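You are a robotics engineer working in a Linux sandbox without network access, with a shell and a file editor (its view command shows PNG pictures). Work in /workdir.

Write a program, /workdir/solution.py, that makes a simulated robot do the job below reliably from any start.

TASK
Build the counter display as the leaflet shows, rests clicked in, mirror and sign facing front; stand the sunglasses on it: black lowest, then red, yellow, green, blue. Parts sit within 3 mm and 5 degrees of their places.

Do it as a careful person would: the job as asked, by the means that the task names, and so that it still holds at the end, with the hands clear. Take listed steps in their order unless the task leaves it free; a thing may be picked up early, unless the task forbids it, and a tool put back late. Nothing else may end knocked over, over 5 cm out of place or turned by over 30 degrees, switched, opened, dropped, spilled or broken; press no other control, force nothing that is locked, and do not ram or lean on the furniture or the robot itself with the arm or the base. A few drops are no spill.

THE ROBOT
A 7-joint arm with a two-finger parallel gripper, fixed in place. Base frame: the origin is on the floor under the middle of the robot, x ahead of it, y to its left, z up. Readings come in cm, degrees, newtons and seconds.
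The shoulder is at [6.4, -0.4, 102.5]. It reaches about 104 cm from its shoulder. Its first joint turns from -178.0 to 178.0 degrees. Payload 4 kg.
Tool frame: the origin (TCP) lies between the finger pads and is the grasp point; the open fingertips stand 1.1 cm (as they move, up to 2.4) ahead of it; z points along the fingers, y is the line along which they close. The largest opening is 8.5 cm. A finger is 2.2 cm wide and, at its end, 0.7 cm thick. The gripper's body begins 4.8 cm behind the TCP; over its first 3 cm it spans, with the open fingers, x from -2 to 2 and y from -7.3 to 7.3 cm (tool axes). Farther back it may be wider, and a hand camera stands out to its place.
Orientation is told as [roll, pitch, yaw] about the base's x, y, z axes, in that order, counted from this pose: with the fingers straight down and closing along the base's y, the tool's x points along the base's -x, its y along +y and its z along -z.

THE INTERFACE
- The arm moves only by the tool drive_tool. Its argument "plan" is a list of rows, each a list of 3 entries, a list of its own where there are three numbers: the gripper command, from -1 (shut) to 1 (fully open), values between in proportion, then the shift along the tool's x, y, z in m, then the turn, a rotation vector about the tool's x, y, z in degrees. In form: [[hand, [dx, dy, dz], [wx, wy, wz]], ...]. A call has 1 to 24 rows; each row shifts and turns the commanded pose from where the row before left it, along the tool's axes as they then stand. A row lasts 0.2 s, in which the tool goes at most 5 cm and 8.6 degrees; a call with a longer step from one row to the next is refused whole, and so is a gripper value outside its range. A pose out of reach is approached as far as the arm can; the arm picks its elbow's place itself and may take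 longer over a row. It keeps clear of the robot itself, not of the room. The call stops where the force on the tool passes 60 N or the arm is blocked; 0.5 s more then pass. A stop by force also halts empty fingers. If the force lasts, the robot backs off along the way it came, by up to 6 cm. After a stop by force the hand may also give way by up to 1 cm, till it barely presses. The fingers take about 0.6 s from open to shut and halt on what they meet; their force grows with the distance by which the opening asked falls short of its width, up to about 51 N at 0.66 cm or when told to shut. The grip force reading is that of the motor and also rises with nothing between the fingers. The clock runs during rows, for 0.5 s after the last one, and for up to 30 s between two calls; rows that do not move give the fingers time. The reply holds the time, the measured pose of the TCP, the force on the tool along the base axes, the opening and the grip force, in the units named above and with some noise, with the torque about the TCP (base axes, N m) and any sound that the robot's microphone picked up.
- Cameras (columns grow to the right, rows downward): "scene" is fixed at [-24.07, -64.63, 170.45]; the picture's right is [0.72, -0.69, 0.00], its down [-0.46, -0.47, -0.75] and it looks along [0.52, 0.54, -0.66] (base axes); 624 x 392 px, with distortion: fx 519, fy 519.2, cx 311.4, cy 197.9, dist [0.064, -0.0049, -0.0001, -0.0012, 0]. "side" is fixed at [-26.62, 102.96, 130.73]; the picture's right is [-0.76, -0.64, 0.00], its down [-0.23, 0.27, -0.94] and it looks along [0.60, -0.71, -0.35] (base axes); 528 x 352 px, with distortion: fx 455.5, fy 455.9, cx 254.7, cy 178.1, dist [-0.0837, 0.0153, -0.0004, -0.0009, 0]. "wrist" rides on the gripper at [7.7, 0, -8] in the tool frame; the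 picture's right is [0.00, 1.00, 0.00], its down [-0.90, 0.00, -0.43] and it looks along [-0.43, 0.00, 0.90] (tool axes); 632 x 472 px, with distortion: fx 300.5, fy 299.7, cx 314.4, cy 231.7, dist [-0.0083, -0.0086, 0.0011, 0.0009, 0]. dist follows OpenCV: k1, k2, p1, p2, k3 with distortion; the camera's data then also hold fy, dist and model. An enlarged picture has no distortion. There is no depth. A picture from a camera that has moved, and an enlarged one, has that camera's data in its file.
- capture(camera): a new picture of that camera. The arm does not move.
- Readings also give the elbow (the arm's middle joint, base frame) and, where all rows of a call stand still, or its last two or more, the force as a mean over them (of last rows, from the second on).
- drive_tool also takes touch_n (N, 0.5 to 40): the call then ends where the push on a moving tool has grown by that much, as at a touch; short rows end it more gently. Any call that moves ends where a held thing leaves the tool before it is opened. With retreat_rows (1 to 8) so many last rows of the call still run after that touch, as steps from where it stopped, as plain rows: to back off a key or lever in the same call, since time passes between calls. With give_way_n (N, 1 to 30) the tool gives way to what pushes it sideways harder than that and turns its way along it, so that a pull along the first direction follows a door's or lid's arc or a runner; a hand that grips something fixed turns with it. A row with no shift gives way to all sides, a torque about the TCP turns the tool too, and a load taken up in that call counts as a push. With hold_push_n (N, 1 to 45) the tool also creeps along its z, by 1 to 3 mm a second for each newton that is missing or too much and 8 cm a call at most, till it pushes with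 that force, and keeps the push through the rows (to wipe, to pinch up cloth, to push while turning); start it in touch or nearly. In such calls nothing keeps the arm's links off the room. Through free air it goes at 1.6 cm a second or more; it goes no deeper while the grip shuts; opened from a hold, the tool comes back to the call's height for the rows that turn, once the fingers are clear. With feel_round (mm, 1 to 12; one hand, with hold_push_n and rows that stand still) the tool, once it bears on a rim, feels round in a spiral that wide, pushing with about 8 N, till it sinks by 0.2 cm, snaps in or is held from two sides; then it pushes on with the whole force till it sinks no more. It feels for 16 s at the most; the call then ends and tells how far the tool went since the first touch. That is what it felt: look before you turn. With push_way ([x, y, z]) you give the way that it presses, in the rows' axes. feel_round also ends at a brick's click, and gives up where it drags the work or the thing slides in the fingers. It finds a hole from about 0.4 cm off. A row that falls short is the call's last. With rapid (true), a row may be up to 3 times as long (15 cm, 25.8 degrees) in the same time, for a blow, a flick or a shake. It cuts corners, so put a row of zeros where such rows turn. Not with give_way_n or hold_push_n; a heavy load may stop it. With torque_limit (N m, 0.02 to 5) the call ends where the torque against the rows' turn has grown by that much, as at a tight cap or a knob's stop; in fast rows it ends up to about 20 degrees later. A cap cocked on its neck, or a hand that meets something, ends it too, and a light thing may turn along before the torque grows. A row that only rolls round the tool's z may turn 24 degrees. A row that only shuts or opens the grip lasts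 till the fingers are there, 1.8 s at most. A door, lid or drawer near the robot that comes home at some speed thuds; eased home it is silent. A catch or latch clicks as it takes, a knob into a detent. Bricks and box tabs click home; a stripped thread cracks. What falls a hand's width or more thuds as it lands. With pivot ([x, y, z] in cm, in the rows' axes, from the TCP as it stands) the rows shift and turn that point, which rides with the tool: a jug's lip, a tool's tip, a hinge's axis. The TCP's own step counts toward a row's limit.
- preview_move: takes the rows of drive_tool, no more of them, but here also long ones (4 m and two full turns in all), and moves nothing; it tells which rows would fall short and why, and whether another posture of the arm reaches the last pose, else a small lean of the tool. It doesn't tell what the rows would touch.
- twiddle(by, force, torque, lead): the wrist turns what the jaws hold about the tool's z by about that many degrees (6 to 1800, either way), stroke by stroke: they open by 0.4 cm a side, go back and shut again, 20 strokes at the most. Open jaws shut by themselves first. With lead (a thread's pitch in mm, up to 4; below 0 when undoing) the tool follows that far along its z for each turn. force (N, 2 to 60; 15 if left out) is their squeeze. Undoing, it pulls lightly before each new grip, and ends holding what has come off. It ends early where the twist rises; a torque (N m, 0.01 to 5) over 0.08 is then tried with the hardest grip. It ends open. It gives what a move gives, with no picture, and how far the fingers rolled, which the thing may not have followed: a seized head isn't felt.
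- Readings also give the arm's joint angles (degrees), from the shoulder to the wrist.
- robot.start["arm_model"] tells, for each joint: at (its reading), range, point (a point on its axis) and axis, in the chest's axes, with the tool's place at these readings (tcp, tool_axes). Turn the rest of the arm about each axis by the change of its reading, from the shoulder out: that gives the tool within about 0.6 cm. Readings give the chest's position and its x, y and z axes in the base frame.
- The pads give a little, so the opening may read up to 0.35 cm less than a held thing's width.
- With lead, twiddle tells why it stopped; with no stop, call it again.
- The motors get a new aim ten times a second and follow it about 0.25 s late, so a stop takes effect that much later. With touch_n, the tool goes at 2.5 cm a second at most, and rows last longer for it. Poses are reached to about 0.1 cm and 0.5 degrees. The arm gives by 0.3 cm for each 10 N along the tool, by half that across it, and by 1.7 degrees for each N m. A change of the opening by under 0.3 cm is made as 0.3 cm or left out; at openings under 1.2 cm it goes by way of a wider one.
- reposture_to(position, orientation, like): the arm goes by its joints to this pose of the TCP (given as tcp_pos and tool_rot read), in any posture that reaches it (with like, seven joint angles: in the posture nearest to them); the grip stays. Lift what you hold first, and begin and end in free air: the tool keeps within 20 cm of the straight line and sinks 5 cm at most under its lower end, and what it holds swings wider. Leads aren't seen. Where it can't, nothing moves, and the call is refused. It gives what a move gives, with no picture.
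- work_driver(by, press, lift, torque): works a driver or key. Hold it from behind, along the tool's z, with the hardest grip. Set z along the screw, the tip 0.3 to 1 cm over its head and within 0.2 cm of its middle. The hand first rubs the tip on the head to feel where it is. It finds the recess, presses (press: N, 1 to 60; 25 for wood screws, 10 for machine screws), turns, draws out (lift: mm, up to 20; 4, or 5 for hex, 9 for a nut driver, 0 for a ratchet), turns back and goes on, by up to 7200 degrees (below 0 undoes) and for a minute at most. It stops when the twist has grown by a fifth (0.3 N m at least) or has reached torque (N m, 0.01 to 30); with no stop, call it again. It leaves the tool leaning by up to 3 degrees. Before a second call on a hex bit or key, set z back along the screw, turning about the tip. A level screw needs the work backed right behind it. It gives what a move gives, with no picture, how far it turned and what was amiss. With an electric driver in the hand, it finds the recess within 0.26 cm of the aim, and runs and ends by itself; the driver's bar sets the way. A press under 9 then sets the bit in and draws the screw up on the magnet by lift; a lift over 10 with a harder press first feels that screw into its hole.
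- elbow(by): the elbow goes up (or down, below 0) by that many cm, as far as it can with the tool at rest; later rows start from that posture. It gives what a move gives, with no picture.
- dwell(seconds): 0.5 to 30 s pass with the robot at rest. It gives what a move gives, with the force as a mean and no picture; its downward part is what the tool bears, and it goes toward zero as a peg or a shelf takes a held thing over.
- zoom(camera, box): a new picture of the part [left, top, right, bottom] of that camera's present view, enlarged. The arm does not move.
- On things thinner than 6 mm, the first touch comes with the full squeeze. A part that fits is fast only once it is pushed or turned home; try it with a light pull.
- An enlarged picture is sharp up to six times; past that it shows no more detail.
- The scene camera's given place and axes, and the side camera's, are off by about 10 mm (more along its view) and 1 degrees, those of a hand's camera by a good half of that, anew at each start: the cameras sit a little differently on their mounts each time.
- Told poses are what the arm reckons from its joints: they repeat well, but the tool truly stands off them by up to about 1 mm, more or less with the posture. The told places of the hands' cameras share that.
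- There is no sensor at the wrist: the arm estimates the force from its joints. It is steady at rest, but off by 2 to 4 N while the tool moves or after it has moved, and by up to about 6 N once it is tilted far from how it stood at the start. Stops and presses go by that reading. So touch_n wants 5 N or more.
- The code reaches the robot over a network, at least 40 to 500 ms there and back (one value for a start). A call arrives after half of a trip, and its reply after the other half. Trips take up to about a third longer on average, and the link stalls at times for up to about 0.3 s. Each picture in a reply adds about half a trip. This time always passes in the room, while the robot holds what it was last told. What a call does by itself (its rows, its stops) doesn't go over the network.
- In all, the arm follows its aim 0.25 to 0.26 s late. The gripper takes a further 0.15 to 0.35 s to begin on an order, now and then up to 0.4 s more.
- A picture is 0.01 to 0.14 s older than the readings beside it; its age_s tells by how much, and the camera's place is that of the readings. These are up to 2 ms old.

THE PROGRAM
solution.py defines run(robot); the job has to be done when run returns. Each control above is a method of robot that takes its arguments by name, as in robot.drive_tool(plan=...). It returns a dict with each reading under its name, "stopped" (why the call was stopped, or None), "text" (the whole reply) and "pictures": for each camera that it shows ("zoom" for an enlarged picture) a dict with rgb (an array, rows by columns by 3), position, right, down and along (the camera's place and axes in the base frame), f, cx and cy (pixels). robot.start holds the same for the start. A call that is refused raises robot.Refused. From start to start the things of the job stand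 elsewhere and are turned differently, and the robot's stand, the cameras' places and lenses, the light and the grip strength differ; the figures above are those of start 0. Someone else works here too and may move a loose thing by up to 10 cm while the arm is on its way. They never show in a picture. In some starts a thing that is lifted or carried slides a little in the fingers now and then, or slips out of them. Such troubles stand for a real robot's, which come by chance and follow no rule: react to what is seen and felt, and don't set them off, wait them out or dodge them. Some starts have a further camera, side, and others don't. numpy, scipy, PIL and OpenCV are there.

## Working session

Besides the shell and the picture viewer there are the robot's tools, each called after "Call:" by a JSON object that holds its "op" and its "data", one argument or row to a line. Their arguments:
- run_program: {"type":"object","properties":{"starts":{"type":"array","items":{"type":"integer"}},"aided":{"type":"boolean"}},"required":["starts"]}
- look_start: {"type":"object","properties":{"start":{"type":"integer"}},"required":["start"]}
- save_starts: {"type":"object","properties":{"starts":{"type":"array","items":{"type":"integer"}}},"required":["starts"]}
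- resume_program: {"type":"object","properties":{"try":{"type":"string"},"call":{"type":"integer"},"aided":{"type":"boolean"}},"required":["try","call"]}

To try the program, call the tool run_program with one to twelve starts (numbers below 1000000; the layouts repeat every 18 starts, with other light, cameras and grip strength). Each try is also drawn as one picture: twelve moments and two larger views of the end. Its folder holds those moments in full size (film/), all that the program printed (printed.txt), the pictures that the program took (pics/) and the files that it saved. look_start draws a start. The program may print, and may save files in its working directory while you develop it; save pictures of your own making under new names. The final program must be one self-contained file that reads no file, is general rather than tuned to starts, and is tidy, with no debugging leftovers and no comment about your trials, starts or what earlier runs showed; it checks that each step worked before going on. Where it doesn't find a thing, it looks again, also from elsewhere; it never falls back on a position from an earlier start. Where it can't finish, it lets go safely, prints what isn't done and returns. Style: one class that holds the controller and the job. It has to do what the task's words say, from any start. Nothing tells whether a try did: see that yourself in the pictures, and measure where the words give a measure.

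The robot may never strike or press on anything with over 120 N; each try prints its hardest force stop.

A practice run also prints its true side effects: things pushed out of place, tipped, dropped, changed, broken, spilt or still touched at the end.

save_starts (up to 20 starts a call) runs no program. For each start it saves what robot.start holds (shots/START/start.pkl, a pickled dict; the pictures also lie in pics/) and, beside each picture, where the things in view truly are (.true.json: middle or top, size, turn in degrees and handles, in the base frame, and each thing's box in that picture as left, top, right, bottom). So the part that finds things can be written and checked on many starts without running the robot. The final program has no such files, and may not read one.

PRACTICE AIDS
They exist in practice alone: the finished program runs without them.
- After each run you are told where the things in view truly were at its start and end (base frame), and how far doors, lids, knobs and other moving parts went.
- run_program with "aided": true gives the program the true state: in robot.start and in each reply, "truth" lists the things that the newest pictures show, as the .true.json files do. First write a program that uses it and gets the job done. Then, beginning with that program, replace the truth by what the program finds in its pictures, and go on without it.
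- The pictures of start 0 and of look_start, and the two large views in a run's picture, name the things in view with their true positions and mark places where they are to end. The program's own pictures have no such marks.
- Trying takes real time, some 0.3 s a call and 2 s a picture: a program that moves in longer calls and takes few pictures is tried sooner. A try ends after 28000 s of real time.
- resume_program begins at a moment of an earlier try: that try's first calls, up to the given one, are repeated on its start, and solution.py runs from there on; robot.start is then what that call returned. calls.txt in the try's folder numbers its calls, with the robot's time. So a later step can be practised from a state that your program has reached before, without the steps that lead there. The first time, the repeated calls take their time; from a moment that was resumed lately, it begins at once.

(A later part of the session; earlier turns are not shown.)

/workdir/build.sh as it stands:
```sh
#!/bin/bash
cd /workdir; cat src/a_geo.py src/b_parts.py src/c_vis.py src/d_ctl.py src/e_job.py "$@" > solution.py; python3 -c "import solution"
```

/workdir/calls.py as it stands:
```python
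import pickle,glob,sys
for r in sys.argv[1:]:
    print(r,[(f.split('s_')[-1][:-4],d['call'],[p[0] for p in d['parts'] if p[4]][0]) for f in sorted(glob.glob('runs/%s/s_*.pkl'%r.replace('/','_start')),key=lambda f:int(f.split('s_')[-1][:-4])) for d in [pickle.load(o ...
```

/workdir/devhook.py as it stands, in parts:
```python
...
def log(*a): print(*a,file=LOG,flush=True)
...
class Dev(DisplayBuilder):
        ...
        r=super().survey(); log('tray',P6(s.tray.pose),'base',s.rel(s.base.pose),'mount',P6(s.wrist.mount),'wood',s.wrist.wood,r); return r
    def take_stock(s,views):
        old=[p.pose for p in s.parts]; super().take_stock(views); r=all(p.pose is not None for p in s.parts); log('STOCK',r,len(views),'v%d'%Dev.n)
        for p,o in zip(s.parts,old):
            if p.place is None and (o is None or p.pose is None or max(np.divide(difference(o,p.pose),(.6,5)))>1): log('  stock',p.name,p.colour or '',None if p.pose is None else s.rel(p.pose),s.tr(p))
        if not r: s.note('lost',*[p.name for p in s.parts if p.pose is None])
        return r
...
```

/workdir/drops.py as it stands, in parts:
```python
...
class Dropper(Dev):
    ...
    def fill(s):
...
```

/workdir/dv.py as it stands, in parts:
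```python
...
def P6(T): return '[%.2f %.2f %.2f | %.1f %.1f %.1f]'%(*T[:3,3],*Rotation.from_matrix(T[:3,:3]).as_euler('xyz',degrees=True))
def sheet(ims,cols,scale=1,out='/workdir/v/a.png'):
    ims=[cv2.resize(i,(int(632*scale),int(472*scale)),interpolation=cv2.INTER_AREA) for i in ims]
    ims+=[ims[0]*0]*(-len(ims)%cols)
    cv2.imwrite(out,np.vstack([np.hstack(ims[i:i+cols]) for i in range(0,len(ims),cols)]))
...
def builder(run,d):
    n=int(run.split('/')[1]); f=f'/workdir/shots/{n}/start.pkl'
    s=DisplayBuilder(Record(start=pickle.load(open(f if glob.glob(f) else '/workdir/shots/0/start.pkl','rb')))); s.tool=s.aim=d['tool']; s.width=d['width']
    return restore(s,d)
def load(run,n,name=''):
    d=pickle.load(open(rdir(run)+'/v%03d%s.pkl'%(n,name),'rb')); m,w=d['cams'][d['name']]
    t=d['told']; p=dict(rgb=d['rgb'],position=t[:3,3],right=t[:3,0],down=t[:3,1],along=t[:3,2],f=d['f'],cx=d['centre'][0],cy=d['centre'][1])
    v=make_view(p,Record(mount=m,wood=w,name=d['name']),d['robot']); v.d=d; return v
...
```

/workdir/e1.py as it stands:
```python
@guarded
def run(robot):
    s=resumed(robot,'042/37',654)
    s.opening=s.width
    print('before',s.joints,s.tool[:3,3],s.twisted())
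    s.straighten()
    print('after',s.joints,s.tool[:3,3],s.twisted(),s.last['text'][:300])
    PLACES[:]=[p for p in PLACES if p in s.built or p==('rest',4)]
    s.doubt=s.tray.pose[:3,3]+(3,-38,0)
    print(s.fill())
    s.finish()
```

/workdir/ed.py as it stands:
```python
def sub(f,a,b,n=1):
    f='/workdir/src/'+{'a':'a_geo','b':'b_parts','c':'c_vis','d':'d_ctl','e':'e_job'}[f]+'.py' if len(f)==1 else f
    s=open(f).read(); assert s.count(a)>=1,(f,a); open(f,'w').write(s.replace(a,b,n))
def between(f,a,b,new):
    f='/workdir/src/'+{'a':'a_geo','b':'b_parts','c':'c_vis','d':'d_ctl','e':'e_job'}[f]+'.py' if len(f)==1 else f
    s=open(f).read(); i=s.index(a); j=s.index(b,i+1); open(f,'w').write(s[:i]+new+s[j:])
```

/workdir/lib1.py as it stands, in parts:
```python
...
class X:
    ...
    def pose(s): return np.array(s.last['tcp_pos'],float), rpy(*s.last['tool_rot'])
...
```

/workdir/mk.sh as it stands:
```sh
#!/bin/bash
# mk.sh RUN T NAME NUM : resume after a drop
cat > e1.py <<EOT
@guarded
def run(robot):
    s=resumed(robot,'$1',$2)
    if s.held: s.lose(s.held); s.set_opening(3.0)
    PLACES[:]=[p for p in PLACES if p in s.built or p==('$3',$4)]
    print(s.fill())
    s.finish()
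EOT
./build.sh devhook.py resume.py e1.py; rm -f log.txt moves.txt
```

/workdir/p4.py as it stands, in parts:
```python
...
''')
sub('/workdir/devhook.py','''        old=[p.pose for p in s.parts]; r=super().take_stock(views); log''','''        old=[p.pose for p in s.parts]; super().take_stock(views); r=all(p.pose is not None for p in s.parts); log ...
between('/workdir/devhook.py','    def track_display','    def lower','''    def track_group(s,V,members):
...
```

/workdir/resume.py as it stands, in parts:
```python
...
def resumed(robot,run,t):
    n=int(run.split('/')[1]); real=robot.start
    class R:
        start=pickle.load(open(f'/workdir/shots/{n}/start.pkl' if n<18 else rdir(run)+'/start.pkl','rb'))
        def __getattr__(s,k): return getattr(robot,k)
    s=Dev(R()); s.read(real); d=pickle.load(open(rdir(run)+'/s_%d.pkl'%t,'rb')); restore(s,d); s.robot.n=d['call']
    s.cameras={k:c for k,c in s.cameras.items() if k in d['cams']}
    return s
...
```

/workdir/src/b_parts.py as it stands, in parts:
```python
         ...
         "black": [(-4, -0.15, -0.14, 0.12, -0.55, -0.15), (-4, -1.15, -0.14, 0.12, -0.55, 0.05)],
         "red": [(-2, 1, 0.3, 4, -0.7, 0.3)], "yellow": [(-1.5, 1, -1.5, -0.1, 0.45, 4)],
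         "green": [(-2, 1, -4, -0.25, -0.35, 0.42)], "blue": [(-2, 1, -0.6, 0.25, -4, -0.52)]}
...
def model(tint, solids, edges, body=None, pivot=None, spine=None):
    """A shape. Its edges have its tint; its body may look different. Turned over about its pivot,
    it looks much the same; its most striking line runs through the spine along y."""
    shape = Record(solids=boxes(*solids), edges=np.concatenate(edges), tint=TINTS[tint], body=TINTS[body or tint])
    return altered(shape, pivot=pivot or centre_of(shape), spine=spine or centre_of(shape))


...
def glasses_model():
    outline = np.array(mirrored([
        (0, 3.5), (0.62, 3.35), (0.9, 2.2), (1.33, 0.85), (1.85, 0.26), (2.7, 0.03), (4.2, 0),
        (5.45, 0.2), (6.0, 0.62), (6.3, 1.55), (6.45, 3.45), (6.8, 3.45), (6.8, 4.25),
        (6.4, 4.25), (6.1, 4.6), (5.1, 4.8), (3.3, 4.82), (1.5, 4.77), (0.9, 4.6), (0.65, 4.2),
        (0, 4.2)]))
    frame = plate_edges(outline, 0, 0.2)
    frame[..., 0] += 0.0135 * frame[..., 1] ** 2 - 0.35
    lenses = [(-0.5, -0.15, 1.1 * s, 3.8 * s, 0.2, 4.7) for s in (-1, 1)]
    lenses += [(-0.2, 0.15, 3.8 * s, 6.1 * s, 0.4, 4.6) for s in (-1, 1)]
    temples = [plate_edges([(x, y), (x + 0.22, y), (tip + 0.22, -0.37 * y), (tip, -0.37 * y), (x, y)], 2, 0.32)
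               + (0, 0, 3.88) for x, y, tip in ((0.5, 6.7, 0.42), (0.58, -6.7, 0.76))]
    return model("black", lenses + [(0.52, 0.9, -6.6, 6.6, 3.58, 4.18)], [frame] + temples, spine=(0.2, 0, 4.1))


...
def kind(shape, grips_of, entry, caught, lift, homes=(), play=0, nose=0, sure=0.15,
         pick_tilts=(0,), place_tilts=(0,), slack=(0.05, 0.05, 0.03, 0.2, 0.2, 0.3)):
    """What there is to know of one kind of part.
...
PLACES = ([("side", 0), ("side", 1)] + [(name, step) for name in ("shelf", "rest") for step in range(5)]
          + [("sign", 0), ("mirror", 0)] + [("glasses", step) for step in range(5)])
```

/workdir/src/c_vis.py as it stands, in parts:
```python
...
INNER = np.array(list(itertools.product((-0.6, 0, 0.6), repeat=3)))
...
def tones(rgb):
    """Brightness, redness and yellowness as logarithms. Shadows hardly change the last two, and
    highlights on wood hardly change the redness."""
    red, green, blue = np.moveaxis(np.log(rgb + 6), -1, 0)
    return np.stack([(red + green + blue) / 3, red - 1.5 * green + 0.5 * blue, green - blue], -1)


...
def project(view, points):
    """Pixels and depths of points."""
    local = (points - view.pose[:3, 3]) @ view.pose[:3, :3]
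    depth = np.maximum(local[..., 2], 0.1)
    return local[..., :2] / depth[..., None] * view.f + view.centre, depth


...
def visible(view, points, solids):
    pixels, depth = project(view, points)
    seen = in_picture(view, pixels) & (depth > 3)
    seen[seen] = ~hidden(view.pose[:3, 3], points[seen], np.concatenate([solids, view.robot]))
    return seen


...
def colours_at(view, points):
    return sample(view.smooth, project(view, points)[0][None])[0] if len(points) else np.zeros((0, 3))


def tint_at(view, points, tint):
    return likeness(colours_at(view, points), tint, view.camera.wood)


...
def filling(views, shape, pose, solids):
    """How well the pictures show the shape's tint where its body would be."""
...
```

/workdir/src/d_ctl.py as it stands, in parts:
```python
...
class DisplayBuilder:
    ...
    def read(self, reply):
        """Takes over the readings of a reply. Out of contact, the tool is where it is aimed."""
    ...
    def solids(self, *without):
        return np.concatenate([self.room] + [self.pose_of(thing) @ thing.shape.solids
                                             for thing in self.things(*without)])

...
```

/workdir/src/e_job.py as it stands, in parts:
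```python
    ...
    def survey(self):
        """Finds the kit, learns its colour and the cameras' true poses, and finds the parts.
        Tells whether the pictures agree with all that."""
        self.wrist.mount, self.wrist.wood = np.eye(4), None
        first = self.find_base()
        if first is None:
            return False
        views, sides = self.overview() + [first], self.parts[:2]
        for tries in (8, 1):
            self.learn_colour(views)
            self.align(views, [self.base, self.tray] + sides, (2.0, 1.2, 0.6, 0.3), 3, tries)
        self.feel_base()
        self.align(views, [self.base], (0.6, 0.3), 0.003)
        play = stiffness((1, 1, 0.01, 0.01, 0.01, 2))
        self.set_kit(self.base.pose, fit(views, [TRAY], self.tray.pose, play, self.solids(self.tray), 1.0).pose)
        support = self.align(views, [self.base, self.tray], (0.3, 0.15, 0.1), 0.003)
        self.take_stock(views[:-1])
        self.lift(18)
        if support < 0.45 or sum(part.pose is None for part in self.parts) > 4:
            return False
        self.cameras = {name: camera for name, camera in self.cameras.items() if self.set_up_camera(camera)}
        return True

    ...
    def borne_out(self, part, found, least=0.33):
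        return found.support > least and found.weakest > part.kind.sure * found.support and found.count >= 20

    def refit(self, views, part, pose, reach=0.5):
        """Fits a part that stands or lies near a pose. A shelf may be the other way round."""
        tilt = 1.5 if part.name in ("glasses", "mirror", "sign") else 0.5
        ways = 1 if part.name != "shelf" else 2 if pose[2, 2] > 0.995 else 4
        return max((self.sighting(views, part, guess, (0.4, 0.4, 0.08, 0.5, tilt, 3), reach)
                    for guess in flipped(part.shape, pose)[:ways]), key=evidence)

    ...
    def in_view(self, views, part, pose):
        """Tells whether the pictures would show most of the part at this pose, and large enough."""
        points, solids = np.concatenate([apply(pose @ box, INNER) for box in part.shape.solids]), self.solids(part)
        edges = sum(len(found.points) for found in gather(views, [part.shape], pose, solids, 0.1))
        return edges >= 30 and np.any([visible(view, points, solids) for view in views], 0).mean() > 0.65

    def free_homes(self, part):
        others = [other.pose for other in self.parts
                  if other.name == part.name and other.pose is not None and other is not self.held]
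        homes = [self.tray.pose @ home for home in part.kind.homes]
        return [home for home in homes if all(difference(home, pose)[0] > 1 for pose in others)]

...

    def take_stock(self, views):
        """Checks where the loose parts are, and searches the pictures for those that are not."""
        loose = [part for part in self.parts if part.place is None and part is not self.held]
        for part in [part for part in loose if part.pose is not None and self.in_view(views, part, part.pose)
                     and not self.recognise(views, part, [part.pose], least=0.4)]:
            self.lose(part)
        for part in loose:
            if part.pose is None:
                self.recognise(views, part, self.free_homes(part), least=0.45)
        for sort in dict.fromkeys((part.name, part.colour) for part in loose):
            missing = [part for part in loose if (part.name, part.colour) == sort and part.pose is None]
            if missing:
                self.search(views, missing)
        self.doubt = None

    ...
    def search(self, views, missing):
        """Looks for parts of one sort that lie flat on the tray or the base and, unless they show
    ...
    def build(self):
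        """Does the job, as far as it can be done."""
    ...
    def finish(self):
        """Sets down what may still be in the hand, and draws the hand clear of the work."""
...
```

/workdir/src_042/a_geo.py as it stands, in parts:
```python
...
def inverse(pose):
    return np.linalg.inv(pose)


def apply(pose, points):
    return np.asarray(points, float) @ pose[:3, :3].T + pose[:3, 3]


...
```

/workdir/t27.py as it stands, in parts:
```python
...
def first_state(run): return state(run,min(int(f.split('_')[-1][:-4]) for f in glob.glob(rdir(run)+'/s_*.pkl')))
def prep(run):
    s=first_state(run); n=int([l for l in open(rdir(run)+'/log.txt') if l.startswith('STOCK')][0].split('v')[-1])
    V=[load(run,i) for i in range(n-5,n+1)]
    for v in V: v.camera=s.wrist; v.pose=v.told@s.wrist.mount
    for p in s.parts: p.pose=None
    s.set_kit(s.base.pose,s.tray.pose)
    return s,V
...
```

```bash
cd /workdir && grep -v "far s" runs/042_start39/log.txt | sed -n '/MOVE.*sign 0/,/MOVE.*mirror/p' | cut -c1-150 | head -30; cat v/t21_new.txt | cut -c1-170
```

```text
MOVE t688 c431 sign 0 from [14.54 27.98 0.11 | 0.1 -1.3 0.2] grip 0.3 [ 0.   -4.84  2.67] dir [ 0.    0.21 -0.98] cam [0. 1. 0.] tilts 9 0 cost 14.9 
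   v81 t693 c433 q [ 30  68  12  30 -19  69  69] w 2.27
   seen sign True 0.83/0.80 149 [-0.01 0.04 -0.01 | 0.0 -0.0 0.0] 
   picked True w 0.32 F [-4.2  3.1 -5.7]
   ! t702.7 [67.66, 39.34, 94.15] [-3.4, 0.3, -1.0] w 0.0 ['stopped in row 5: the held thing left the tool; the commanded pose is now t']
   v82 t707 c442 q [ 22  46   6  56 -25  68  78] w 3.01
   v83 t710 c444 q [69 38 32 81  5 43 40] w 3.01
   v84 t712 c446 q [72 65 35 33 12 86 42] w 3.01
   TRAY True 0.71 1411 [-0.77 -0.55 0.02 | 0.0 0.0 0.9]
STOCK True 3 v84
  stock sign  [14.58 28.01 0.05 | -0.0 -0.3 0.1] 
MOVE t712 c446 sign 0 from [14.58 28.01 0.05 | -0.0 -0.3 0.1] grip 0.3 [ 0.   -2.19  2.71] dir [ 0.    0.41 -0.91] cam [0. 1. 0.] tilts 6 0 cost 11.7 
   v85 t716 c448 q [ 24  67   1  35 -24  65  77] w 2.27
   seen sign True 0.84/0.83 135 [-0.04 0.02 0.00 | -0.0 -0.1 -0.1] 
   picked True w 0.28 F [-4.   0.2 -0.6]
   v86 t729 c455 q [ -2  34  -4 113 -36  38 120] w 0.28
   disp True 0.69 844 [-0.01 -0.07 0.04 | 0.0 0.0 -0.4]
   held True 0.77/0.66 0.77/0.65 279  [-0.14 -0.08 -0.09 | -1.6 0.2 0.4] 
   v87 t732 c459 q [ -4  36  -6 114 -39  37 122] w 0.28
   disp True 0.70 926 [-0.01 -0.01 0.01 | 0.0 0.0 -0.1]
   held True 0.79/0.68 0.79/0.68 296  [-0.01 0.02 0.00 | -0.2 -0.1 -0.2] 
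   lowered left -0.04 F [ 4.5 -0.1  3.7] lat [0.01 0.03]
   v88 t741 c467 q [ -7  33  -6 113 -36  41 122] w 1.19
   disp True 0.71 1089 [0.02 -0.03 0.00 | 0.0 0.0 -0.0]
   seated True 0.77/0.72 298 [0.03 0.05 -0.01 | 0.1 -0.1 -0.2] 
MOVE t741 c469 mirror 0 from [14.56 -28.51 0.09 | 0.0 -0.2 0.1] grip 0.3 [ 0.   -3.   10.25] dir [ 0.  0. -1.] cam [-0. -1.  0.] tilts 0 6 cost 3.0 
037/0 175 glasses 1s [-15.2 -25.3   0.1] t5 0.56/0.32 TRUE[-0.36 -0.46  0.44] y-90 t7
037/0 183 glasses 65s none
037/3 103 glasses 21s [-13.2 -15.3   1.2] t78 0.66/0.59 TRUE[-0.07 -0.    0.18] y-119 t76
037/3 165 glasses 45s none
037/12 123 glasses 25s [  2.7 -25.2   0.1] t4 0.53/0.24 TRUE[-0.25 -0.49 -0.01] y-91 t4
037/12 131 glasses 6s [-15.2 -25.3  -0. ] t4 0.48/0.37 TRUE[ 5.59  8.39 -0.76] y-160 t90
029/3 86 glasses 40s [  9.3 -25.3   1.2] t97 0.59/0.51 TRUE[-0.02  0.02 -0.21] y-95 t100
037/0 158 mirror 35s [-3.3 -0.3  2.3] t89 0.77/0.60 TRUE[9.54 2.35 8.62] y-180 t90
037/3 89 mirror 41s [ 28.5 -28.7  -0.7] t91 0.71/0.62 TRUE[0.04 0.01 0.01] y-95 t90
037/12 115 mirror 28s [ 14.6 -28.5   0.2] t0 0.80/0.63 TRUE[-0.05 -0.1  -0.07] y-90 t0
037/0 116 rest 15s [ -2.5 -37.3   2.4] t108 0.72/0.65 
037/0 136 rest 4s [-2.1 29.   1. ] t90 0.79/0.71 
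037/3 53 rest 16s [-11.6 -31.5   1. ] t90 0.67/0.51 TRUE[-0.07 -0.03  0.07] y-38 t90
037/12 72 rest 17s [-11.2 -11.7   0.9] t58 0.67/0.54 TRUE[-0.05 -0.13 -0.02] y-56 t59
037/0 32 shelf 28s [-9.8 11.   3.3] t21 0.77/0.70 TRUE[-0.11 -0.06 -0.06] y-90 t20
037/0 96 shelf 7s [ 2.6 25.3 -0. ] t0 0.75/0.69 TRUE[-0.09 -0.15 -0.1 ] y-92 t0
037/3 19 shelf 9s [-9.6 28.   0.1] t0 0.80/0.75 TRUE[ 0.01  0.08 -0.08] y-90 t0
037/3 44 shelf 8s [ 6.3 28.   0. ] t0 0.74/0.65 TRUE[-0.08  0.01 -0.04] y-91 t0
037/12 43 shelf 9s [-3.4 27.9  0.1] t0 0.76/0.74 TRUE[-0.03 -0.1  -0.08] y-90 t0
037/12 63 shelf 8s [ 5.6 28.   0.1] t0 0.78/0.75 TRUE[-0.04 -0.13 -0.08] y-90 t0
032/18 35 shelf 26s [1.4 1.1 6. ] t27 0.69/0.67 TRUE[-0.07  0.03 -0.07] y-79 t27
037/0 11 side 14s [ 0.1 12.3  1.9] t90 0.75/0.70 TRUE[-0.1   0.02 -0.11] y-126 t90
037/6 11 side 15s [ 0.6 12.3  1.9] t90 0.79/0.75 TRUE[ 0.03  0.13 -0.01] y-127 t90
037/12 15 side 14s [  0.7 -12.2   1.9] t90 0.76/0.70 TRUE[-0.01 -0.15 -0.04] y25 t90
037/6 32 side 16s
037/0 145 sign 13s [-4.1 15.4  3.5] t30 0.83/0.81 TRUE[-0.09 -0.12 -0.09] y-86 t30
037/3 79 sign 6s [13.4 27.8  1.2] t106 0.88/0.87 TRUE[-0.06  0.06  0.02] y-89 t106
037/12 101 sign 11s [-5.3 17.5  1.2] t91 0.83/0.78 TRUE[-0.01 -0.1  -0.1 ] y-82 t89
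done
```

```bash
cd /workdir && grep -E "^(43[2-9]|44[01]|449|45[0-4]) " runs/042_start39/moves.txt | cut -c1-170; for d in runs/042_start* runs/034_start*; do grep -A3 -E "MOVE.*sign 0" $d/log.txt | grep -E "MOVE|picked" | sed 's/.*grip 0.3//; s/cam.*tilts/t/' | tr '\n' ' ' | tr -s ' '; echo $(basename $d); done | cut -c1-200; grep -H "TRAY" runs/042_start*/log.txt | awk -F'[][]' '{split($2,a," "); if (a[1]^2+a[2]^2>0.2) print}' | cut -c10-100
```

```text
432 drive_ 22 t692.7 [73.33, 39.21, 84.51] [10.4, 11.8, -87.8] F [-2.8, -1.0, 0.2] w 2.27 
434 drive_ 8 touch_n t695.8 [74.22, 40.39, 79.25] [10.4, 11.8, -87.8] F [-4.8, -2.5, -0.8] w 2.27 
435 drive_ 2 t697.6 [74.23, 40.39, 79.28] [10.0, 11.9, -88.0] F [-2.5, -1.1, -1.0] w 0.32 
436 drive_ 5 touch_n t699.2 [73.84, 40.56, 80.42] [9.6, 11.0, -87.9] F [-2.8, 4.9, -6.3] w 0.32 
437 drive_ 6 touch_n t700.9 [73.89, 40.51, 80.93] [9.8, 14.7, -86.9] F [-4.2, 3.1, -5.7] w 0.32 
438 drive_ 20 t702.7 [67.66, 39.34, 94.15] [10.6, 15.8, -87.0] F [-3.4, 0.3, -1.0] w 0.0 stopped in row 5: the held thing left the tool; th
439 drive_ 2 t704.3 [67.64, 39.34, 94.16] [10.4, 15.8, -87.0] F [-4.2, -0.8, -1.5] w 3.01 
440 drive_ 4 t705.7 [67.68, 39.38, 99.24] [10.5, 15.8, -87.0] F [-6.2, -0.3, -2.7] w 3.01 
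441 drive_ 5 t707.3 [66.09, 32.22, 97.34] [5.2, 22.1, -89.8] F [-2.5, 1.8, -1.3] w 3.01 
449 drive_ 8 touch_n t719.7 [73.17, 42.45, 79.17] [6.8, 23.9, -86.6] F [-2.7, 0.6, -0.6] w 2.27 
450 drive_ 2 t720.6 [73.26, 42.39, 79.29] [7.2, 23.5, -85.9] F [-3.1, 0.9, 0.1] w 2.27 
451 drive_ 2 t721.6 [73.25, 42.44, 79.18] [6.8, 23.9, -86.6] F [-3.5, 0.6, -0.6] w 2.27 
452 drive_ 2 t723.0 [73.23, 42.44, 79.18] [6.8, 23.9, -86.5] F [-4.6, 0.7, 0.4] w 0.28 
453 drive_ 5 touch_n t724.5 [73.27, 42.41, 80.97] [6.8, 23.9, -86.6] F [-4.0, 0.2, -0.6] w 0.28 
454 drive_ 20 t729.2 [46.34, 13.93, 82.73] [0.3, 24.2, -88.3] F [-3.0, -1.5, -0.6] w 0.28 
042_start37
 [ 0. -2.34 2.67] dir [ 0. 0.21 -0.98] t 9 0 cost 11.6 picked True w 0.28 F [-1.4 0.3 -0.3] 042_start38
 [ 0. -4.84 2.67] dir [ 0. 0.21 -0.98] t 9 0 cost 14.9 picked True w 0.32 F [-4.2 3.1 -5.7] [ 0. -2.19 2.71] dir [ 0. 0.41 -0.91] t 6 0 cost 11.7 picked True w 0.28 F [-4. 0.2 -0.6] 042_start39
 [ 0. -2.34 2.67] dir [ 0. 0.21 -0.98] t 9 0 cost 10.6 picked True w 0.26 F [ 1. 0.4 -1.4] 042_start40
 [ 0. -2.34 2.67] dir [ 0. 0.21 -0.98] t 9 0 cost 11.6 picked True w 0.27 F [ 2. 1.2 -1.6] 042_start41
 [ 0. -2.19 2.71] dir [ 0. 0.41 -0.91] t 12 0 cost 19.8 picked True w 0.27 F [ 1.2 2.9 -0.4] 042_start42
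 [ 0. -2.34 2.67] dir [ 0. 0.21 -0.98] t 9 0 cost 13.2 picked True w 0.29 F [ 0.4 3.3 -0.5] 042_start43
 [ 0. -2.34 2.67] dir [ 0. 0.21 -0.98] t 9 0 cost 12.1 picked True w 0.28 F [-0.9 -0.8 0.8] 042_start44
 [ 0. -2.34 2.67] dir [ 0. 0.21 -0.98] t 9 0 cost 11.8 picked True w 0.29 F [ 0.9 -0.4 -1.1] 042_start45
 [ 0. -2.34 2.67] dir [ 0. 0.21 -0.98] t 9 0 cost 12.3 picked True w 0.29 F [ 1.5 -0.2 -1.5] 042_start46
 [ 0. -2.34 2.67] dir [ 0. 0.21 -0.98] t 9 0 cost 10.3 picked True w 0.29 F [-2.1 0.6 -0.6] 042_start47
 [ 0. -2.34 2.67] dir [ 0. 0.21 -0.98] t 9 0 cost 12.0 picked True w 0.29 F [-0.1 -2.7 -1.9] 042_start48
 [ 0. -2.34 2.67] dir [ 0. 0.21 -0.98] t 9 0 cost 11.8 picked True w 0.28 F [ 0.8 -0.2 1.3] 034_start19
 [ 0. -4.84 2.67] dir [ 0. 0.21 -0.98] t 9 0 cost 14.9 picked True w 0.29 F [-0.6 -0.5 -0.9] 034_start21
 [ 0. -2.34 2.67] dir [ 0. 0.21 -0.98] t 9 0 cost 11.4 picked True w 0.29 F [0.2 1.3 0.4] 034_start23
034_start25
 [ 0. -2.34 2.67] dir [ 0. 0.21 -0.98] t 9 0 cost 11.3 picked True w 0.28 F [0. 0.5 0.1] 034_start26
 [ 0. -2.34 2.67] dir [ 0. 0.21 -0.98] t 9 0 cost 13.5 picked True w 0.28 F [ 2. -0.2 0. ] 034_start28
 [ 0. -2.34 2.67] dir [ 0. 0.21 -0.98] t 9 0 cost 11.7 picked True w 0.27 F [ 0.2 -0.1 0.6] 034_start30
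 [ 0. -2.34 2.67] dir [ 0. 0.21 -0.98] t 12 0 cost 17.2 picked True w 0.29 F [-0.6 0. -2.1] 034_start31
 [ 0. -2.34 2.67] dir [ 0. 0.21 -0.98] t 9 0 cost 12.0 picked True w 0.28 F [-0.9 0.5 -2.1] 034_start32
 [ 0. -2.34 2.67] dir [ 0. 0.21 -0.98] t 9 0 cost 10.8 picked True w 0.29 F [ 1.7 3.1 -1.3] 034_start33
 [ 0. -2.34 2.67] dir [ 0. 0.21 -0.98] t 9 0 cost 14.1 picked True w 0.27 F [ 0.2 -0.5 0.4] 034_start34
 [ 0. -4.84 2.67] dir [ 0. 0.21 -0.98] t 9 0 cost 15.3 picked True w 0.28 F [ 0.4 -0.5 -2. ] 034_start35
start39/log.txt:   TRAY True 0.71 1411 [-0.77 -0.55 0.02 | 0.0 0.0 0.9]
```

```bash
cd /workdir && export OMP_NUM_THREADS=1 && cat > t29.py <<'E'
exec(open('/workdir/dv.py').read())
def F(f): return '%.2f/%.2f/%d'%(f.support,f.weakest,f.count)
for run,n in (('037/0',175),('037/12',123),('037/12',131),('037/0',183),('037/3',165),('037/3',103)):
    V=[load(run,i) for i in range(n-2,n+1)]; s=builder(run,V[-1].d)
    for v in V: v.camera=s.wrist; v.pose=v.told@s.wrist.mount
    for p in s.parts:
        if p.name=='glasses' and p.pose is None:
            o=''
            for h in s.free_homes(p):
                f=s.refit(V,p,h); o+=' | %s fill %.2f'%(F(f),filling(V,p.shape,f.pose,s.solids(s.tray)[len(s.room):]))
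            print(run,n,p.colour,o)
exec(open('/workdir/t27.py').read().split('def F')[0].split('\n',2)[2])
for r in range(37,49):
    s,V=prep('042/%d'%r); o=''
    for p in s.parts:
        if p.name=='glasses': p.pose=None
    for p,i in zip([p for p in s.parts if p.name=='glasses'],(3,0,4,1,2)):
        f=s.refit(V,p,s.tray.pose@p.kind.homes[i]); o+=' %s %.2f/%.2f f%.2f'%(p.colour[:3],f.support,f.weakest,filling(V,p.shape,f.pose,s.solids(s.tray)[len(s.room):]))
    print(r,o)
E
python3 t29.py
```

```text
037/0 175 red  | 0.56/0.33/722 fill 0.75 | 0.03/0.03/405 fill 0.00
037/12 123 black  | 0.53/0.23/720 fill 0.39
037/12 131 red  | 0.46/0.35/22 fill 0.83 | 0.01/0.00/77 fill 0.00
037/0 183 yellow  | 0.00/0.00/0 fill 0.00 | 0.00/0.00/0 fill 0.00 | 0.00/0.00/0 fill 0.00
037/3 165 green  | 0.00/0.00/0 fill 0.00 | 0.00/0.00/0 fill 0.00 | 0.00/0.00/0 fill 0.00 | 0.00/0.00/0 fill 0.00
037/3 103 red  | 0.86/0.86/1 fill 0.00 | 0.03/0.01/9 fill 0.00 | 0.02/0.00/25 fill 0.00
37  bla 0.67/0.41 f0.57 red 0.72/0.48 f0.75 yel 0.69/0.50 f0.61 gre 0.73/0.48 f0.70 blu 0.68/0.41 f0.72
38  bla 0.64/0.38 f0.42 red 0.71/0.48 f0.81 yel 0.66/0.48 f0.59 gre 0.69/0.36 f0.64 blu 0.65/0.35 f0.76
39  bla 0.49/0.26 f0.31 red 0.65/0.39 f0.78 yel 0.59/0.42 f0.60 gre 0.66/0.35 f0.69 blu 0.63/0.33 f0.77
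40  bla 0.67/0.40 f0.40 red 0.75/0.54 f0.61 yel 0.69/0.49 f0.57 gre 0.71/0.41 f0.78 blu 0.71/0.47 f0.80
41  bla 0.56/0.28 f0.32 red 0.68/0.43 f0.79 yel 0.62/0.45 f0.57 gre 0.67/0.34 f0.64 blu 0.63/0.35 f0.72
42  bla 0.63/0.30 f0.32 red 0.73/0.51 f0.62 yel 0.66/0.48 f0.59 gre 0.69/0.38 f0.78 blu 0.69/0.42 f0.78
43  bla 0.62/0.33 f0.31 red 0.73/0.46 f0.72 yel 0.65/0.49 f0.55 gre 0.71/0.38 f0.72 blu 0.66/0.34 f0.75
44  bla 0.64/0.34 f0.41 red 0.72/0.46 f0.78 yel 0.67/0.47 f0.54 gre 0.72/0.42 f0.66 blu 0.68/0.39 f0.73
45  bla 0.59/0.28 f0.31 red 0.69/0.43 f0.77 yel 0.64/0.46 f0.55 gre 0.70/0.42 f0.62 blu 0.66/0.38 f0.74
46  bla 0.59/0.33 f0.32 red 0.70/0.41 f0.79 yel 0.65/0.44 f0.55 gre 0.69/0.40 f0.64 blu 0.65/0.33 f0.72
47  bla 0.63/0.35 f0.46 red 0.70/0.46 f0.76 yel 0.63/0.47 f0.61 gre 0.69/0.37 f0.68 blu 0.66/0.31 f0.70
48  bla 0.65/0.37 f0.42 red 0.72/0.51 f0.78 yel 0.65/0.47 f0.61 gre 0.70/0.40 f0.63 blu 0.65/0.35 f0.74
```

```bash
cd /workdir && export OMP_NUM_THREADS=1 && cat > e2.py <<'E'
exec(open('ed.py').read())
sub('e','found.weakest > part.kind.sure * found.support and found.count >= 20','found.weakest > part.kind.sure * found.support and found.count >= 30')
sub('e','return edges >= 30 and','return edges >= 45 and')
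sub('e','[part.pose], least=0.4)]','[part.pose], least=0.37)]')
sub('e','self.free_homes(part), least=0.45)','self.free_homes(part), least=0.37)')
E
python3 e2.py; grep -h "stock not" runs/04[0-2]_start*/log.txt runs/03[4-9]_start*/log.txt | awk '{split($5,a,"/"); if (a[1]>0.25 && $6>=30) print $3,$5,$6}' | sort | tr '\n' ';'; echo; grep -hE "^   (seen|seated)" runs/042_start*/log.txt runs/03[458]_start*/log.txt | awk '{c=($1=="seen")?$5:$4; if (c<60) print $1,$2,$3,$4,$5}' | sort | uniq -c | head; ./mk.sh 037/3 1141 glasses 3; python3 calls.py 037/3 | tail -8
```

```text
glasses 0.29/0.02 382;glasses 0.36/0.15 641;glasses 0.37/0.25 681;glasses 0.38/0.17 659;glasses 0.38/0.21 699;glasses 0.39/0.29 732;mirror 0.31/0.19 186;rest 0.30/0.23 63;rest 0.34/0.27 118;rest 0.34/0.31 124;rest 0.35/0.32 41;rest 0.39/0.27 74;rest 0.48/0.25 149;shelf 0.34/0.04 455;shelf 0.34/0.28 757;shelf 0.40/0.12 347;shelf 0.40/0.24 377;shelf 0.41/0.20 376;shelf 0.44/0.05 645;shelf 0.54/0.06 381;shelf 0.55/0.24 379;shelf 0.59/0.19 425;sign 0.33/0.12 209;sign 0.33/0.13 171;sign 0.33/0.13 209;sign 0.33/0.24 99;sign 0.33/0.25 346;sign 0.34/0.06 268;sign 0.34/0.13 167;sign 0.38/0.13 209;sign 0.39/0.32 79;sign 0.42/0.25 161;sign 0.43/0.19 165;sign 0.45/0.09 234;sign 0.58/0.03 188;
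      3 seated None 0.00/0.00 0 [0.00
037/3 [('119', 55, 'side'), ('166', 82, 'shelf'), ('315', 192, 'shelf'), ('376', 232, 'rest'), ('602', 376, 'sign'), ('666', 406, 'mirror'), ('783', 460, 'glasses'), ('1141', 636, 'glasses')]
```

```bash
cd /workdir && grep -H -A2 -E "stock not (glasses|sign|rest) False 0.3[6-9]" runs/04[0-2]_start*/log.txt runs/03[4-9]_start*/log.txt | cut -c6-160 | head -50
```

```text
040_start12/log.txt:  stock not sign False 0.39/0.32 79 [0.04 -0.01 -0.01 | -0.0 0.1 0.3] 
040_start12/log.txt-  search sign   v3 3s [-5.31 17.44 1.03 | -75.2 -83.0 83.2] TRUE[-0.03 -0.06 -0.09] y-82 t89 
040_start12/log.txt-STOCK True 3 v3

034_start34/log.txt:  stock not glasses False 0.37/0.25 681 [-0.14 -0.16 -0.07 | 0.2 0.1 -2.2] TRUE[-0.92 -0.47 -0.57] y-92 t44
034_start34/log.txt-STOCK True 3 v96
034_start34/log.txt-  stock glasses blue [-5.42 -25.96 0.20 | 0.3 44.9 -1.8] TRUE[-0.12  0.11  0.08] y-92 t44

037_start3/log.txt:  stock not glasses False 0.38/0.21 699 [-0.05 -0.06 -0.09 | -2.9 0.1 1.1] TRUE[-0.58  0.3  -0.66] y95 t17
037_start3/log.txt-STOCK True 3 v118
037_start3/log.txt-  stock glasses red [19.53 -37.97 0.88 | -8.1 55.7 177.5] TRUE[-0.67  0.41 -0.39] y95 t17

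037_start3/log.txt:  stock not glasses False 0.38/0.17 659 [-0.16 -0.18 -0.20 | 0.8 1.4 -0.4] TRUE[ 1.33  0.44 -1.8 ] y89 t82
037_start3/log.txt-STOCK True 3 v123
037_start3/log.txt-  stock glasses red [20.90 -37.79 0.99 | 154.8 -82.0 -151.7] TRUE[ 0.37  0.02 -0.65] y89 t82

037_start3/log.txt:  stock not glasses False 0.36/0.15 641 [-0.21 -0.32 -0.04 | 0.1 -0.2 -2.2] TRUE[-1.15  0.44 -0.73] y-99 t37
037_start3/log.txt-STOCK True 3 v191
037_start3/log.txt-  stock glasses green [-18.59 -24.44 1.76 | -93.3 -83.3 -95.2] TRUE[ 0.14  0.05 -0.3 ] y-99 t37

037_start3/log.txt:  stock not glasses False 0.39/0.29 732 [0.05 -0.04 -0.05 | -0.4 0.3 0.0] TRUE[ 0.09  0.13 -0.28] y-99 t37
037_start3/log.txt-STOCK True 3 v199
037_start3/log.txt-  stock glasses green [-17.77 -24.44 0.01 | 7.1 44.1 -3.9] TRUE[-0.09  0.1   0.08] y-99 t37

037_start6/log.txt:  stock not rest False 0.39/0.27 74 [0.10 0.17 0.00 | -0.0 0.0 -0.1] TRUE[0.19 1.43 0.05] y-89 t0
037_start6/log.txt-  stock not rest False 0.34/0.31 124 [0.09 0.24 0.00 | -0.0 0.1 -0.7] 
037_start6/log.txt-  stock not rest False 0.24/0.14 152 [0.01 -0.12 -0.05 | -0.2 0.0 0.0] 

039_start3/log.txt:  stock not sign False 0.38/0.13 209 [-0.24 0.04 -0.01 | 0.0 -0.2 -0.1] 
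039_start3/log.txt-  search sign   v11 2s [12.52 27.83 0.17 | -91.2 -89.9 90.0] TRUE[-0.08  0.1  -0.09] y-91 t90 
039_start3/log.txt-STOCK True 3 v11
```

```bash
cd /workdir && export OMP_NUM_THREADS=1 && cat > e2.py <<'E'
exec(open('ed.py').read())
sub('e','[part.pose], least=0.37)]','[part.pose], least=0.4)]')
sub('e','self.free_homes(part), least=0.37)','self.free_homes(part), least=0.42)')
E
python3 e2.py; cat > t29.py <<'E'
exec(open('/workdir/t27.py').read().split('def one')[0])
def one(r):
    _,V=prep('042/%d'%r); s=first_state('042/%d'%r)
    for v in V: v.camera=s.wrist
    p=[p for p in s.parts if p.colour=='black'][0]; p.pose=None; s.search(V,[p])
    return r,None if p.pose is None else P6(inverse(s.tray.pose)@p.pose),None if p.hunch is None else P6(inverse(s.tray.pose)@p.hunch)
with mp.Pool(2) as P:
    for r in P.imap(one,(39,41,45,37)): print(r,flush=True)
E
timeout 550 python3 t29.py
```

```text
(39, None, '[19.30 5.71 4.77 | 179.9 -50.1 173.1]')
(41, None, '[13.76 6.85 1.49 | -1.2 -67.4 174.7]')
(45, None, '[13.61 6.91 1.68 | 7.0 -65.2 163.7]')
(37, None, '[13.88 6.79 1.12 | -8.8 -67.2 -177.4]')
```

```bash
cd /workdir && export OMP_NUM_THREADS=1 && cat > t30.py <<'E'
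exec(open('/workdir/t27.py').read().split('def one')[0])
ims=[]
for r in (39,41,37):
    _,V=prep('042/%d'%r); s=first_state('042/%d'%r)
    p=[p for p in s.parts if p.colour=='black'][0]
    for v in (V[0],V[2]):
        v.camera=s.wrist
        c=project(v,apply(p.pose,(0,0,2.4))[None])[0][0].astype(int)
        im=cv2.getRectSubPix(v.rgb[:,:,::-1].copy(),(316,236),tuple(map(float,c))); ims.append(im)
        pts=np.concatenate([apply(p.pose@b,INNER) for b in p.shape.solids[:4]]); pts=pts[visible(v,pts,s.solids(p))]
        t=tones(colours_at(v,pts))-s.wrist.wood
        print(r,len(pts),np.percentile(t,[10,50,90],axis=0).T.round(2).tolist(),tint_at(v,pts,p.shape.body).mean().round(2))
sheet(ims,3,.66)
E
python3 t30.py
```

```text
39 108 [[-1.23, -0.74, -0.37], [0.0, 0.02, 0.04], [-0.18, -0.06, 0.05]] 0.22
39 108 [[-1.49, -1.06, -0.77], [-0.02, 0.01, 0.06], [-0.12, 0.0, 0.07]] 0.34
41 108 [[-1.32, -0.7, -0.32], [0.01, 0.02, 0.04], [-0.2, -0.05, 0.04]] 0.22
41 108 [[-1.51, -1.05, -0.72], [-0.01, 0.01, 0.04], [-0.12, -0.0, 0.07]] 0.31
37 108 [[-1.45, -1.09, -0.38], [-0.01, 0.03, 0.08], [-0.27, -0.14, -0.02]] 0.56
37 108 [[-1.61, -1.29, -0.87], [-0.02, 0.01, 0.07], [-0.08, -0.02, 0.06]] 0.53
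```

View /workdir/v/a.png

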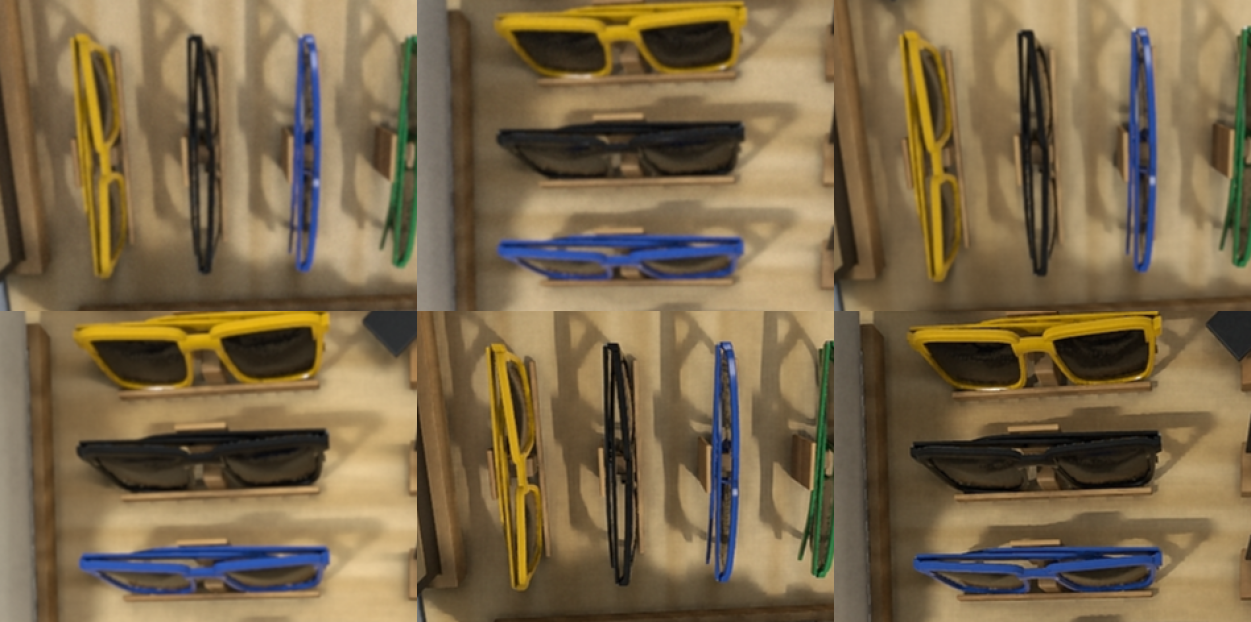

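```bash
cd /workdir && export OMP_NUM_THREADS=1 && cat > e2.py <<'E'
exec(open('ed.py').read())
sub('b','''         "red": [(-2, 1''','''         "smoked": [(-4, -0.15, -0.14, 0.12, -0.55, -0.15), (-4, -0.75, -0.14, 0.08, -0.55, 0.12)],
         "red": [(-2, 1''')
sub('b','''    return model("black", lenses + [(0.52, 0.9, -6.6, 6.6, 3.58, 4.18)], [frame] + temples, spine=(0.2, 0, 4.1))
''','''    pieces = lenses + [(0.52, 0.9, -6.6, 6.6, 3.58, 4.18)]
    return model("black", pieces, [frame] + temples, "smoked", spine=(0.2, 0, 4.1))
''')
E
python3 e2.py; timeout 280 python3 t29.py; timeout 290 python3 t21.py glasses | cut -c1-150
```

```text
(39, None, '[13.60 6.76 1.94 | -22.5 -75.5 -163.2]')
(41, None, '[13.87 6.76 1.27 | -10.2 -67.1 -175.2]')
(45, None, '[13.99 6.82 1.04 | -7.3 -63.6 -179.4]')
(37, None, '[14.01 6.00 0.92 | -14.7 -65.6 -171.1]')
037/0 175 glasses 1s [-15.2 -25.3   0.1] t5 0.56/0.32 TRUE[-0.36 -0.46  0.44] y-90 t7
037/0 183 glasses 62s none
037/3 103 glasses 23s [-13.2 -15.3   1.1] t74 0.66/0.59 TRUE[-0.08  0.01  0.14] y-119 t76
037/3 165 glasses 57s none
037/12 123 glasses 24s [  2.7 -25.2   0.1] t4 0.53/0.24 TRUE[-0.25 -0.49 -0.01] y-91 t4
037/12 131 glasses 31s [-10.1 -14.5   1.8] t92 0.64/0.60 TRUE[-0.04 -0.17  0.16] y-160 t90
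029/3 86 glasses 37s [  9.3 -25.3   1.2] t97 0.59/0.51 TRUE[-0.02  0.02 -0.21] y-95 t100
```

```bash
cd /workdir && export OMP_NUM_THREADS=1 && cat > e2.py <<'E'
exec(open('ed.py').read())
sub('e','''    def take_stock(self, views):
        """Checks where the loose parts are, and searches the pictures for those that are not."""
''','''    def take_stock(self, views, least=0.42):
        """Checks where the loose parts are. Those that are not there are looked for in the free
        holders, where this share of their edges has to show, and then all over the pictures."""
''')
sub('e','self.free_homes(part), least=0.42)','self.free_homes(part), least=least)')
sub('e','self.take_stock(views[:-1])','self.take_stock(views[:-1], 0.33)')
sub('/workdir/devhook.py','def take_stock(s,views):','def take_stock(s,views,*a):')
sub('/workdir/devhook.py','super().take_stock(views);','super().take_stock(views,*a);')
E
python3 e2.py; cat drops.py; grep -E "^MOVE" runs/042_start46/log.txt | cut -c1-40 | tr '\n' ';'
```

```text
import random
WANT=dict(side=1,shelf=2,rest=2,sign=1,mirror=1,glasses=2)
class Dropper(Dev):
    def __init__(s,robot):
        super().__init__(robot); s.rng=random.Random(int(robot.start['pictures']['scene']['f']*1000)); s.armed=False
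        s.todo={p for k,n in WANT.items() for p in s.rng.sample([p for p in PLACES if p[0]==k],n)}; s.count={}
    def insert(s,move):
        s.armed=move.place in s.todo; s.todo.discard(move.place); s.what=move.place
        return super().insert(move)
    def run_rows(s,poses,**guards):
        if not(s.armed and s.held and not guards): return super().run_rows(poses,**guards)
        s.armed=False; poses=list(poses); k=s.rng.randrange(max(min(len(poses),16)-2,1)); batch=poses[:k+3]
        steps=[inverse(a)@b for a,b in zip([s.aim]+batch,batch)]; wide=(s.width+.5)/4.25-1
        plan=[[wide if i>=k else -1.,(q[:3,3]/100).tolist(),np.degrees(rotation_vector(q)).tolist()] for i,q in enumerate(steps)]
        s.read(s.robot.drive_tool(plan=plan)); s.read(s.robot.drive_tool(plan=[[-1.,[0,0,0],[0,0,0]]]*4))
        log('DROP c%d'%s.robot.n,*s.what,'row',k,'of',len(poses),s.rel(s.pose_of(s.held)),'w',s.width); s.stopped='dropped'; s.note('DROP',*s.what)
        pickle.dump(dict(call=s.robot.n,**s.state()),open('s_%.0f.pkl'%s.last['t'],'wb'))
        return False
    def choose(s,place):
        m=super().choose(place)
        if m is None: s.count[place]=s.count.get(place,0)+1
        if s.count.get(place,0)>1: raise StopIteration(place)
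        return m
    def fill(s):
        while True:
            try:
                if super().fill(): return True
                place=next(p for p in s.open_places() if p not in s.built)
            except StopIteration as e: place=e.value
            s.note('GAVE UP',*place); log('GAVE UP',*place)
            if place[0] in('side',): return False
            gone=[place]+([('rest',place[1]),('glasses',place[1])] if place[0]=='shelf' else [])
            PLACES[:]=[p for p in PLACES if p not in gone]
            keep=[p for p in s.parts if not(p.pose is None and p.name==place[0])]; s.parts=keep
    def note(s,*a):
        if a[0] not in('thud','noclick','lost','nomove'): Dev.notes.append(' '.join(map(str,a)).replace('glasses','gl').replace('unseated','uns'))
DisplayBuilder=Dropper
MOVE t92 c25 side 0 from [-0.21 13.69 0.;MOVE t121 c47 side 1 from [-0.19 -13.68 ;MOVE t151 c72 shelf 0 from [-9.50 27.95 ;MOVE t189 c97 shelf 1 from [-3.50 27.96 ;MOVE t222 c123 shelf 2 from [2.50 27.95 ;MOVE t253 c147 shelf 3 from [-16.59 22.1;MOVE t293 c173 shelf 4 from [8.49 27.95 ;MOVE t323 c196 rest 0 from [-14.96 -38.0;MOVE t356 c220 rest 1 from [-8.94 -38.00;MOVE t407 c246 rest 2 from [-2.95 -37.96;MOVE t447 c276 rest 3 from [3.06 -37.96 ;MOVE t486 c304 rest 4 from [9.06 -37.96 ;MOVE t528 c335 sign 0 from [14.51 27.97 ;MOVE t563 c358 mirror 0 from [14.59 -28.;MOVE t609 c392 glasses 0 from [2.72 -25.;MOVE t642 c416 glasses 1 from [-15.26 -2;MOVE t672 c438 glasses 2 from [8.72 -25.;MOVE t705 c461 glasses 3 from [-9.32 -25;MOVE t736 c483 glasses 4 from [-3.27 -25;
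```

```bash
cd /workdir && cat > mkd.sh <<'E'
#!/bin/bash
# mkd.sh RUN T SEED NAME... : resume, and let go of each named part once on its way
R=$1; T=$2; S=$3; shift 3
cat > e1.py <<EOT
Dev0=Dev
@guarded
def run(robot):
    s=resumed(robot,'$R',$T); s.__class__=Dropper; s.rng=random.Random($S); s.armed=False; s.count={}
    s.todo={p for p in PLACES if p not in s.built and p[0] in '$*'}
    PLACES[:]=[p for p in PLACES if p in s.built or p in s.todo]
    print(s.fill())
    s.finish()
EOT
./build.sh devhook.py drops.py resume.py e1.py; rm -f log.txt moves.txt
E
chmod +x mkd.sh; ./mkd.sh 042/46 609 1 glasses
```

```text
(no output)
```

Call:
{"op": "resume_program", "data": {
  "try": "042_start46",
  "call": 392
}}

```text
start 46: the program ran to its end; ended at 1669 s after 373 calls; force stops 0; side effects: none; picture: runs/045_start46/film.png
truly, at the start (base frame, cm): stepped side middle [55.1, 26.2, 84.3], turned -90.0 degrees; stepped side middle [55.1, -1.2, 84.3], turned -90.0 degrees; display shelf middle [38.7, 34.7, 75.6], turned 86.0 degrees; black display sunglasses middle [58.1, -12.7, 77.3], turned -90.0 degrees; display shelf middle [45.8, 40.5, 75.6], turned -90.0 degrees; red display sunglasses middle [40.1, -12.7, 77.3], turned -90.0 degrees; display shelf middle [51.8, 40.5, 75.6], turned -90.0 degrees; yellow display sunglasses middle [64.1, -12.7, 77.3], turned -90.0 degrees; display shelf middle [57.8, 40.5, 75.6], turned -90.0 degrees; green display sunglasses middle [46.1, -12.7, 77.3], turned -90.0 degrees; display shelf middle [63.8, 40.5, 75.6], turned -90.0 degrees; blue display sunglasses middle [52.1, -12.7, 77.3], turned -90.0 degrees; display mirror middle [69.8, -16.0, 80.5], turned -90.0 degrees; name sign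 middle [69.8, 40.5, 76.7], turned -90.0 degrees; nose rest middle [40.3, -25.5, 77.6], turned -90.0 degrees; nose rest middle [46.3, -25.5, 77.6], turned -90.0 degrees
truly, at the end (base frame, cm): stepped side middle [56.3, 20.8, 84.7], turned -90.0 degrees; stepped side middle [56.3, 4.4, 84.7], turned -90.0 degrees; display shelf middle [60.1, 12.6, 87.2], turned -90.0 degrees; black display sunglasses middle [49.6, -11.4, 77.0], turned -90.0 degrees; display shelf middle [45.7, 12.6, 78.8], turned -90.0 degrees; red display sunglasses middle [50.1, 12.7, 84.2], turned -90.0 degrees; display shelf middle [50.5, 12.7, 81.6], turned -90.0 degrees; yellow display sunglasses middle [54.8, 12.7, 87.0], turned -89.0 degrees; display shelf middle [55.2, 12.6, 84.4], turned -90.0 degrees; green display sunglasses middle [59.6, 12.6, 89.8], turned -89.0 degrees; display shelf middle [64.8, 12.6, 90.0], turned -90.0 degrees; blue display sunglasses middle [64.4, 12.6, 92.6], turned -89.0 degrees; display mirror middle [68.2, 12.6, 95.8], turned -90.0 degrees; name sign middle [42.2, 12.6, 77.1], turned -90.0 degrees; nose rest middle [45.6, 12.6, 80.8], turned -90.0 degrees; nose rest middle [50.4, 12.7, 83.6], turned -90.0 degrees
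True
notes DROP gl 0 | GAVE UP gl 0 | DROP gl 1 | DROP gl 2 | uns gl 1 False | DROP gl 3 | nopick gl | nopick gl | nopick gl | DROP gl 4 | uns sign 0 False | uns gl 1 False real 1563
```

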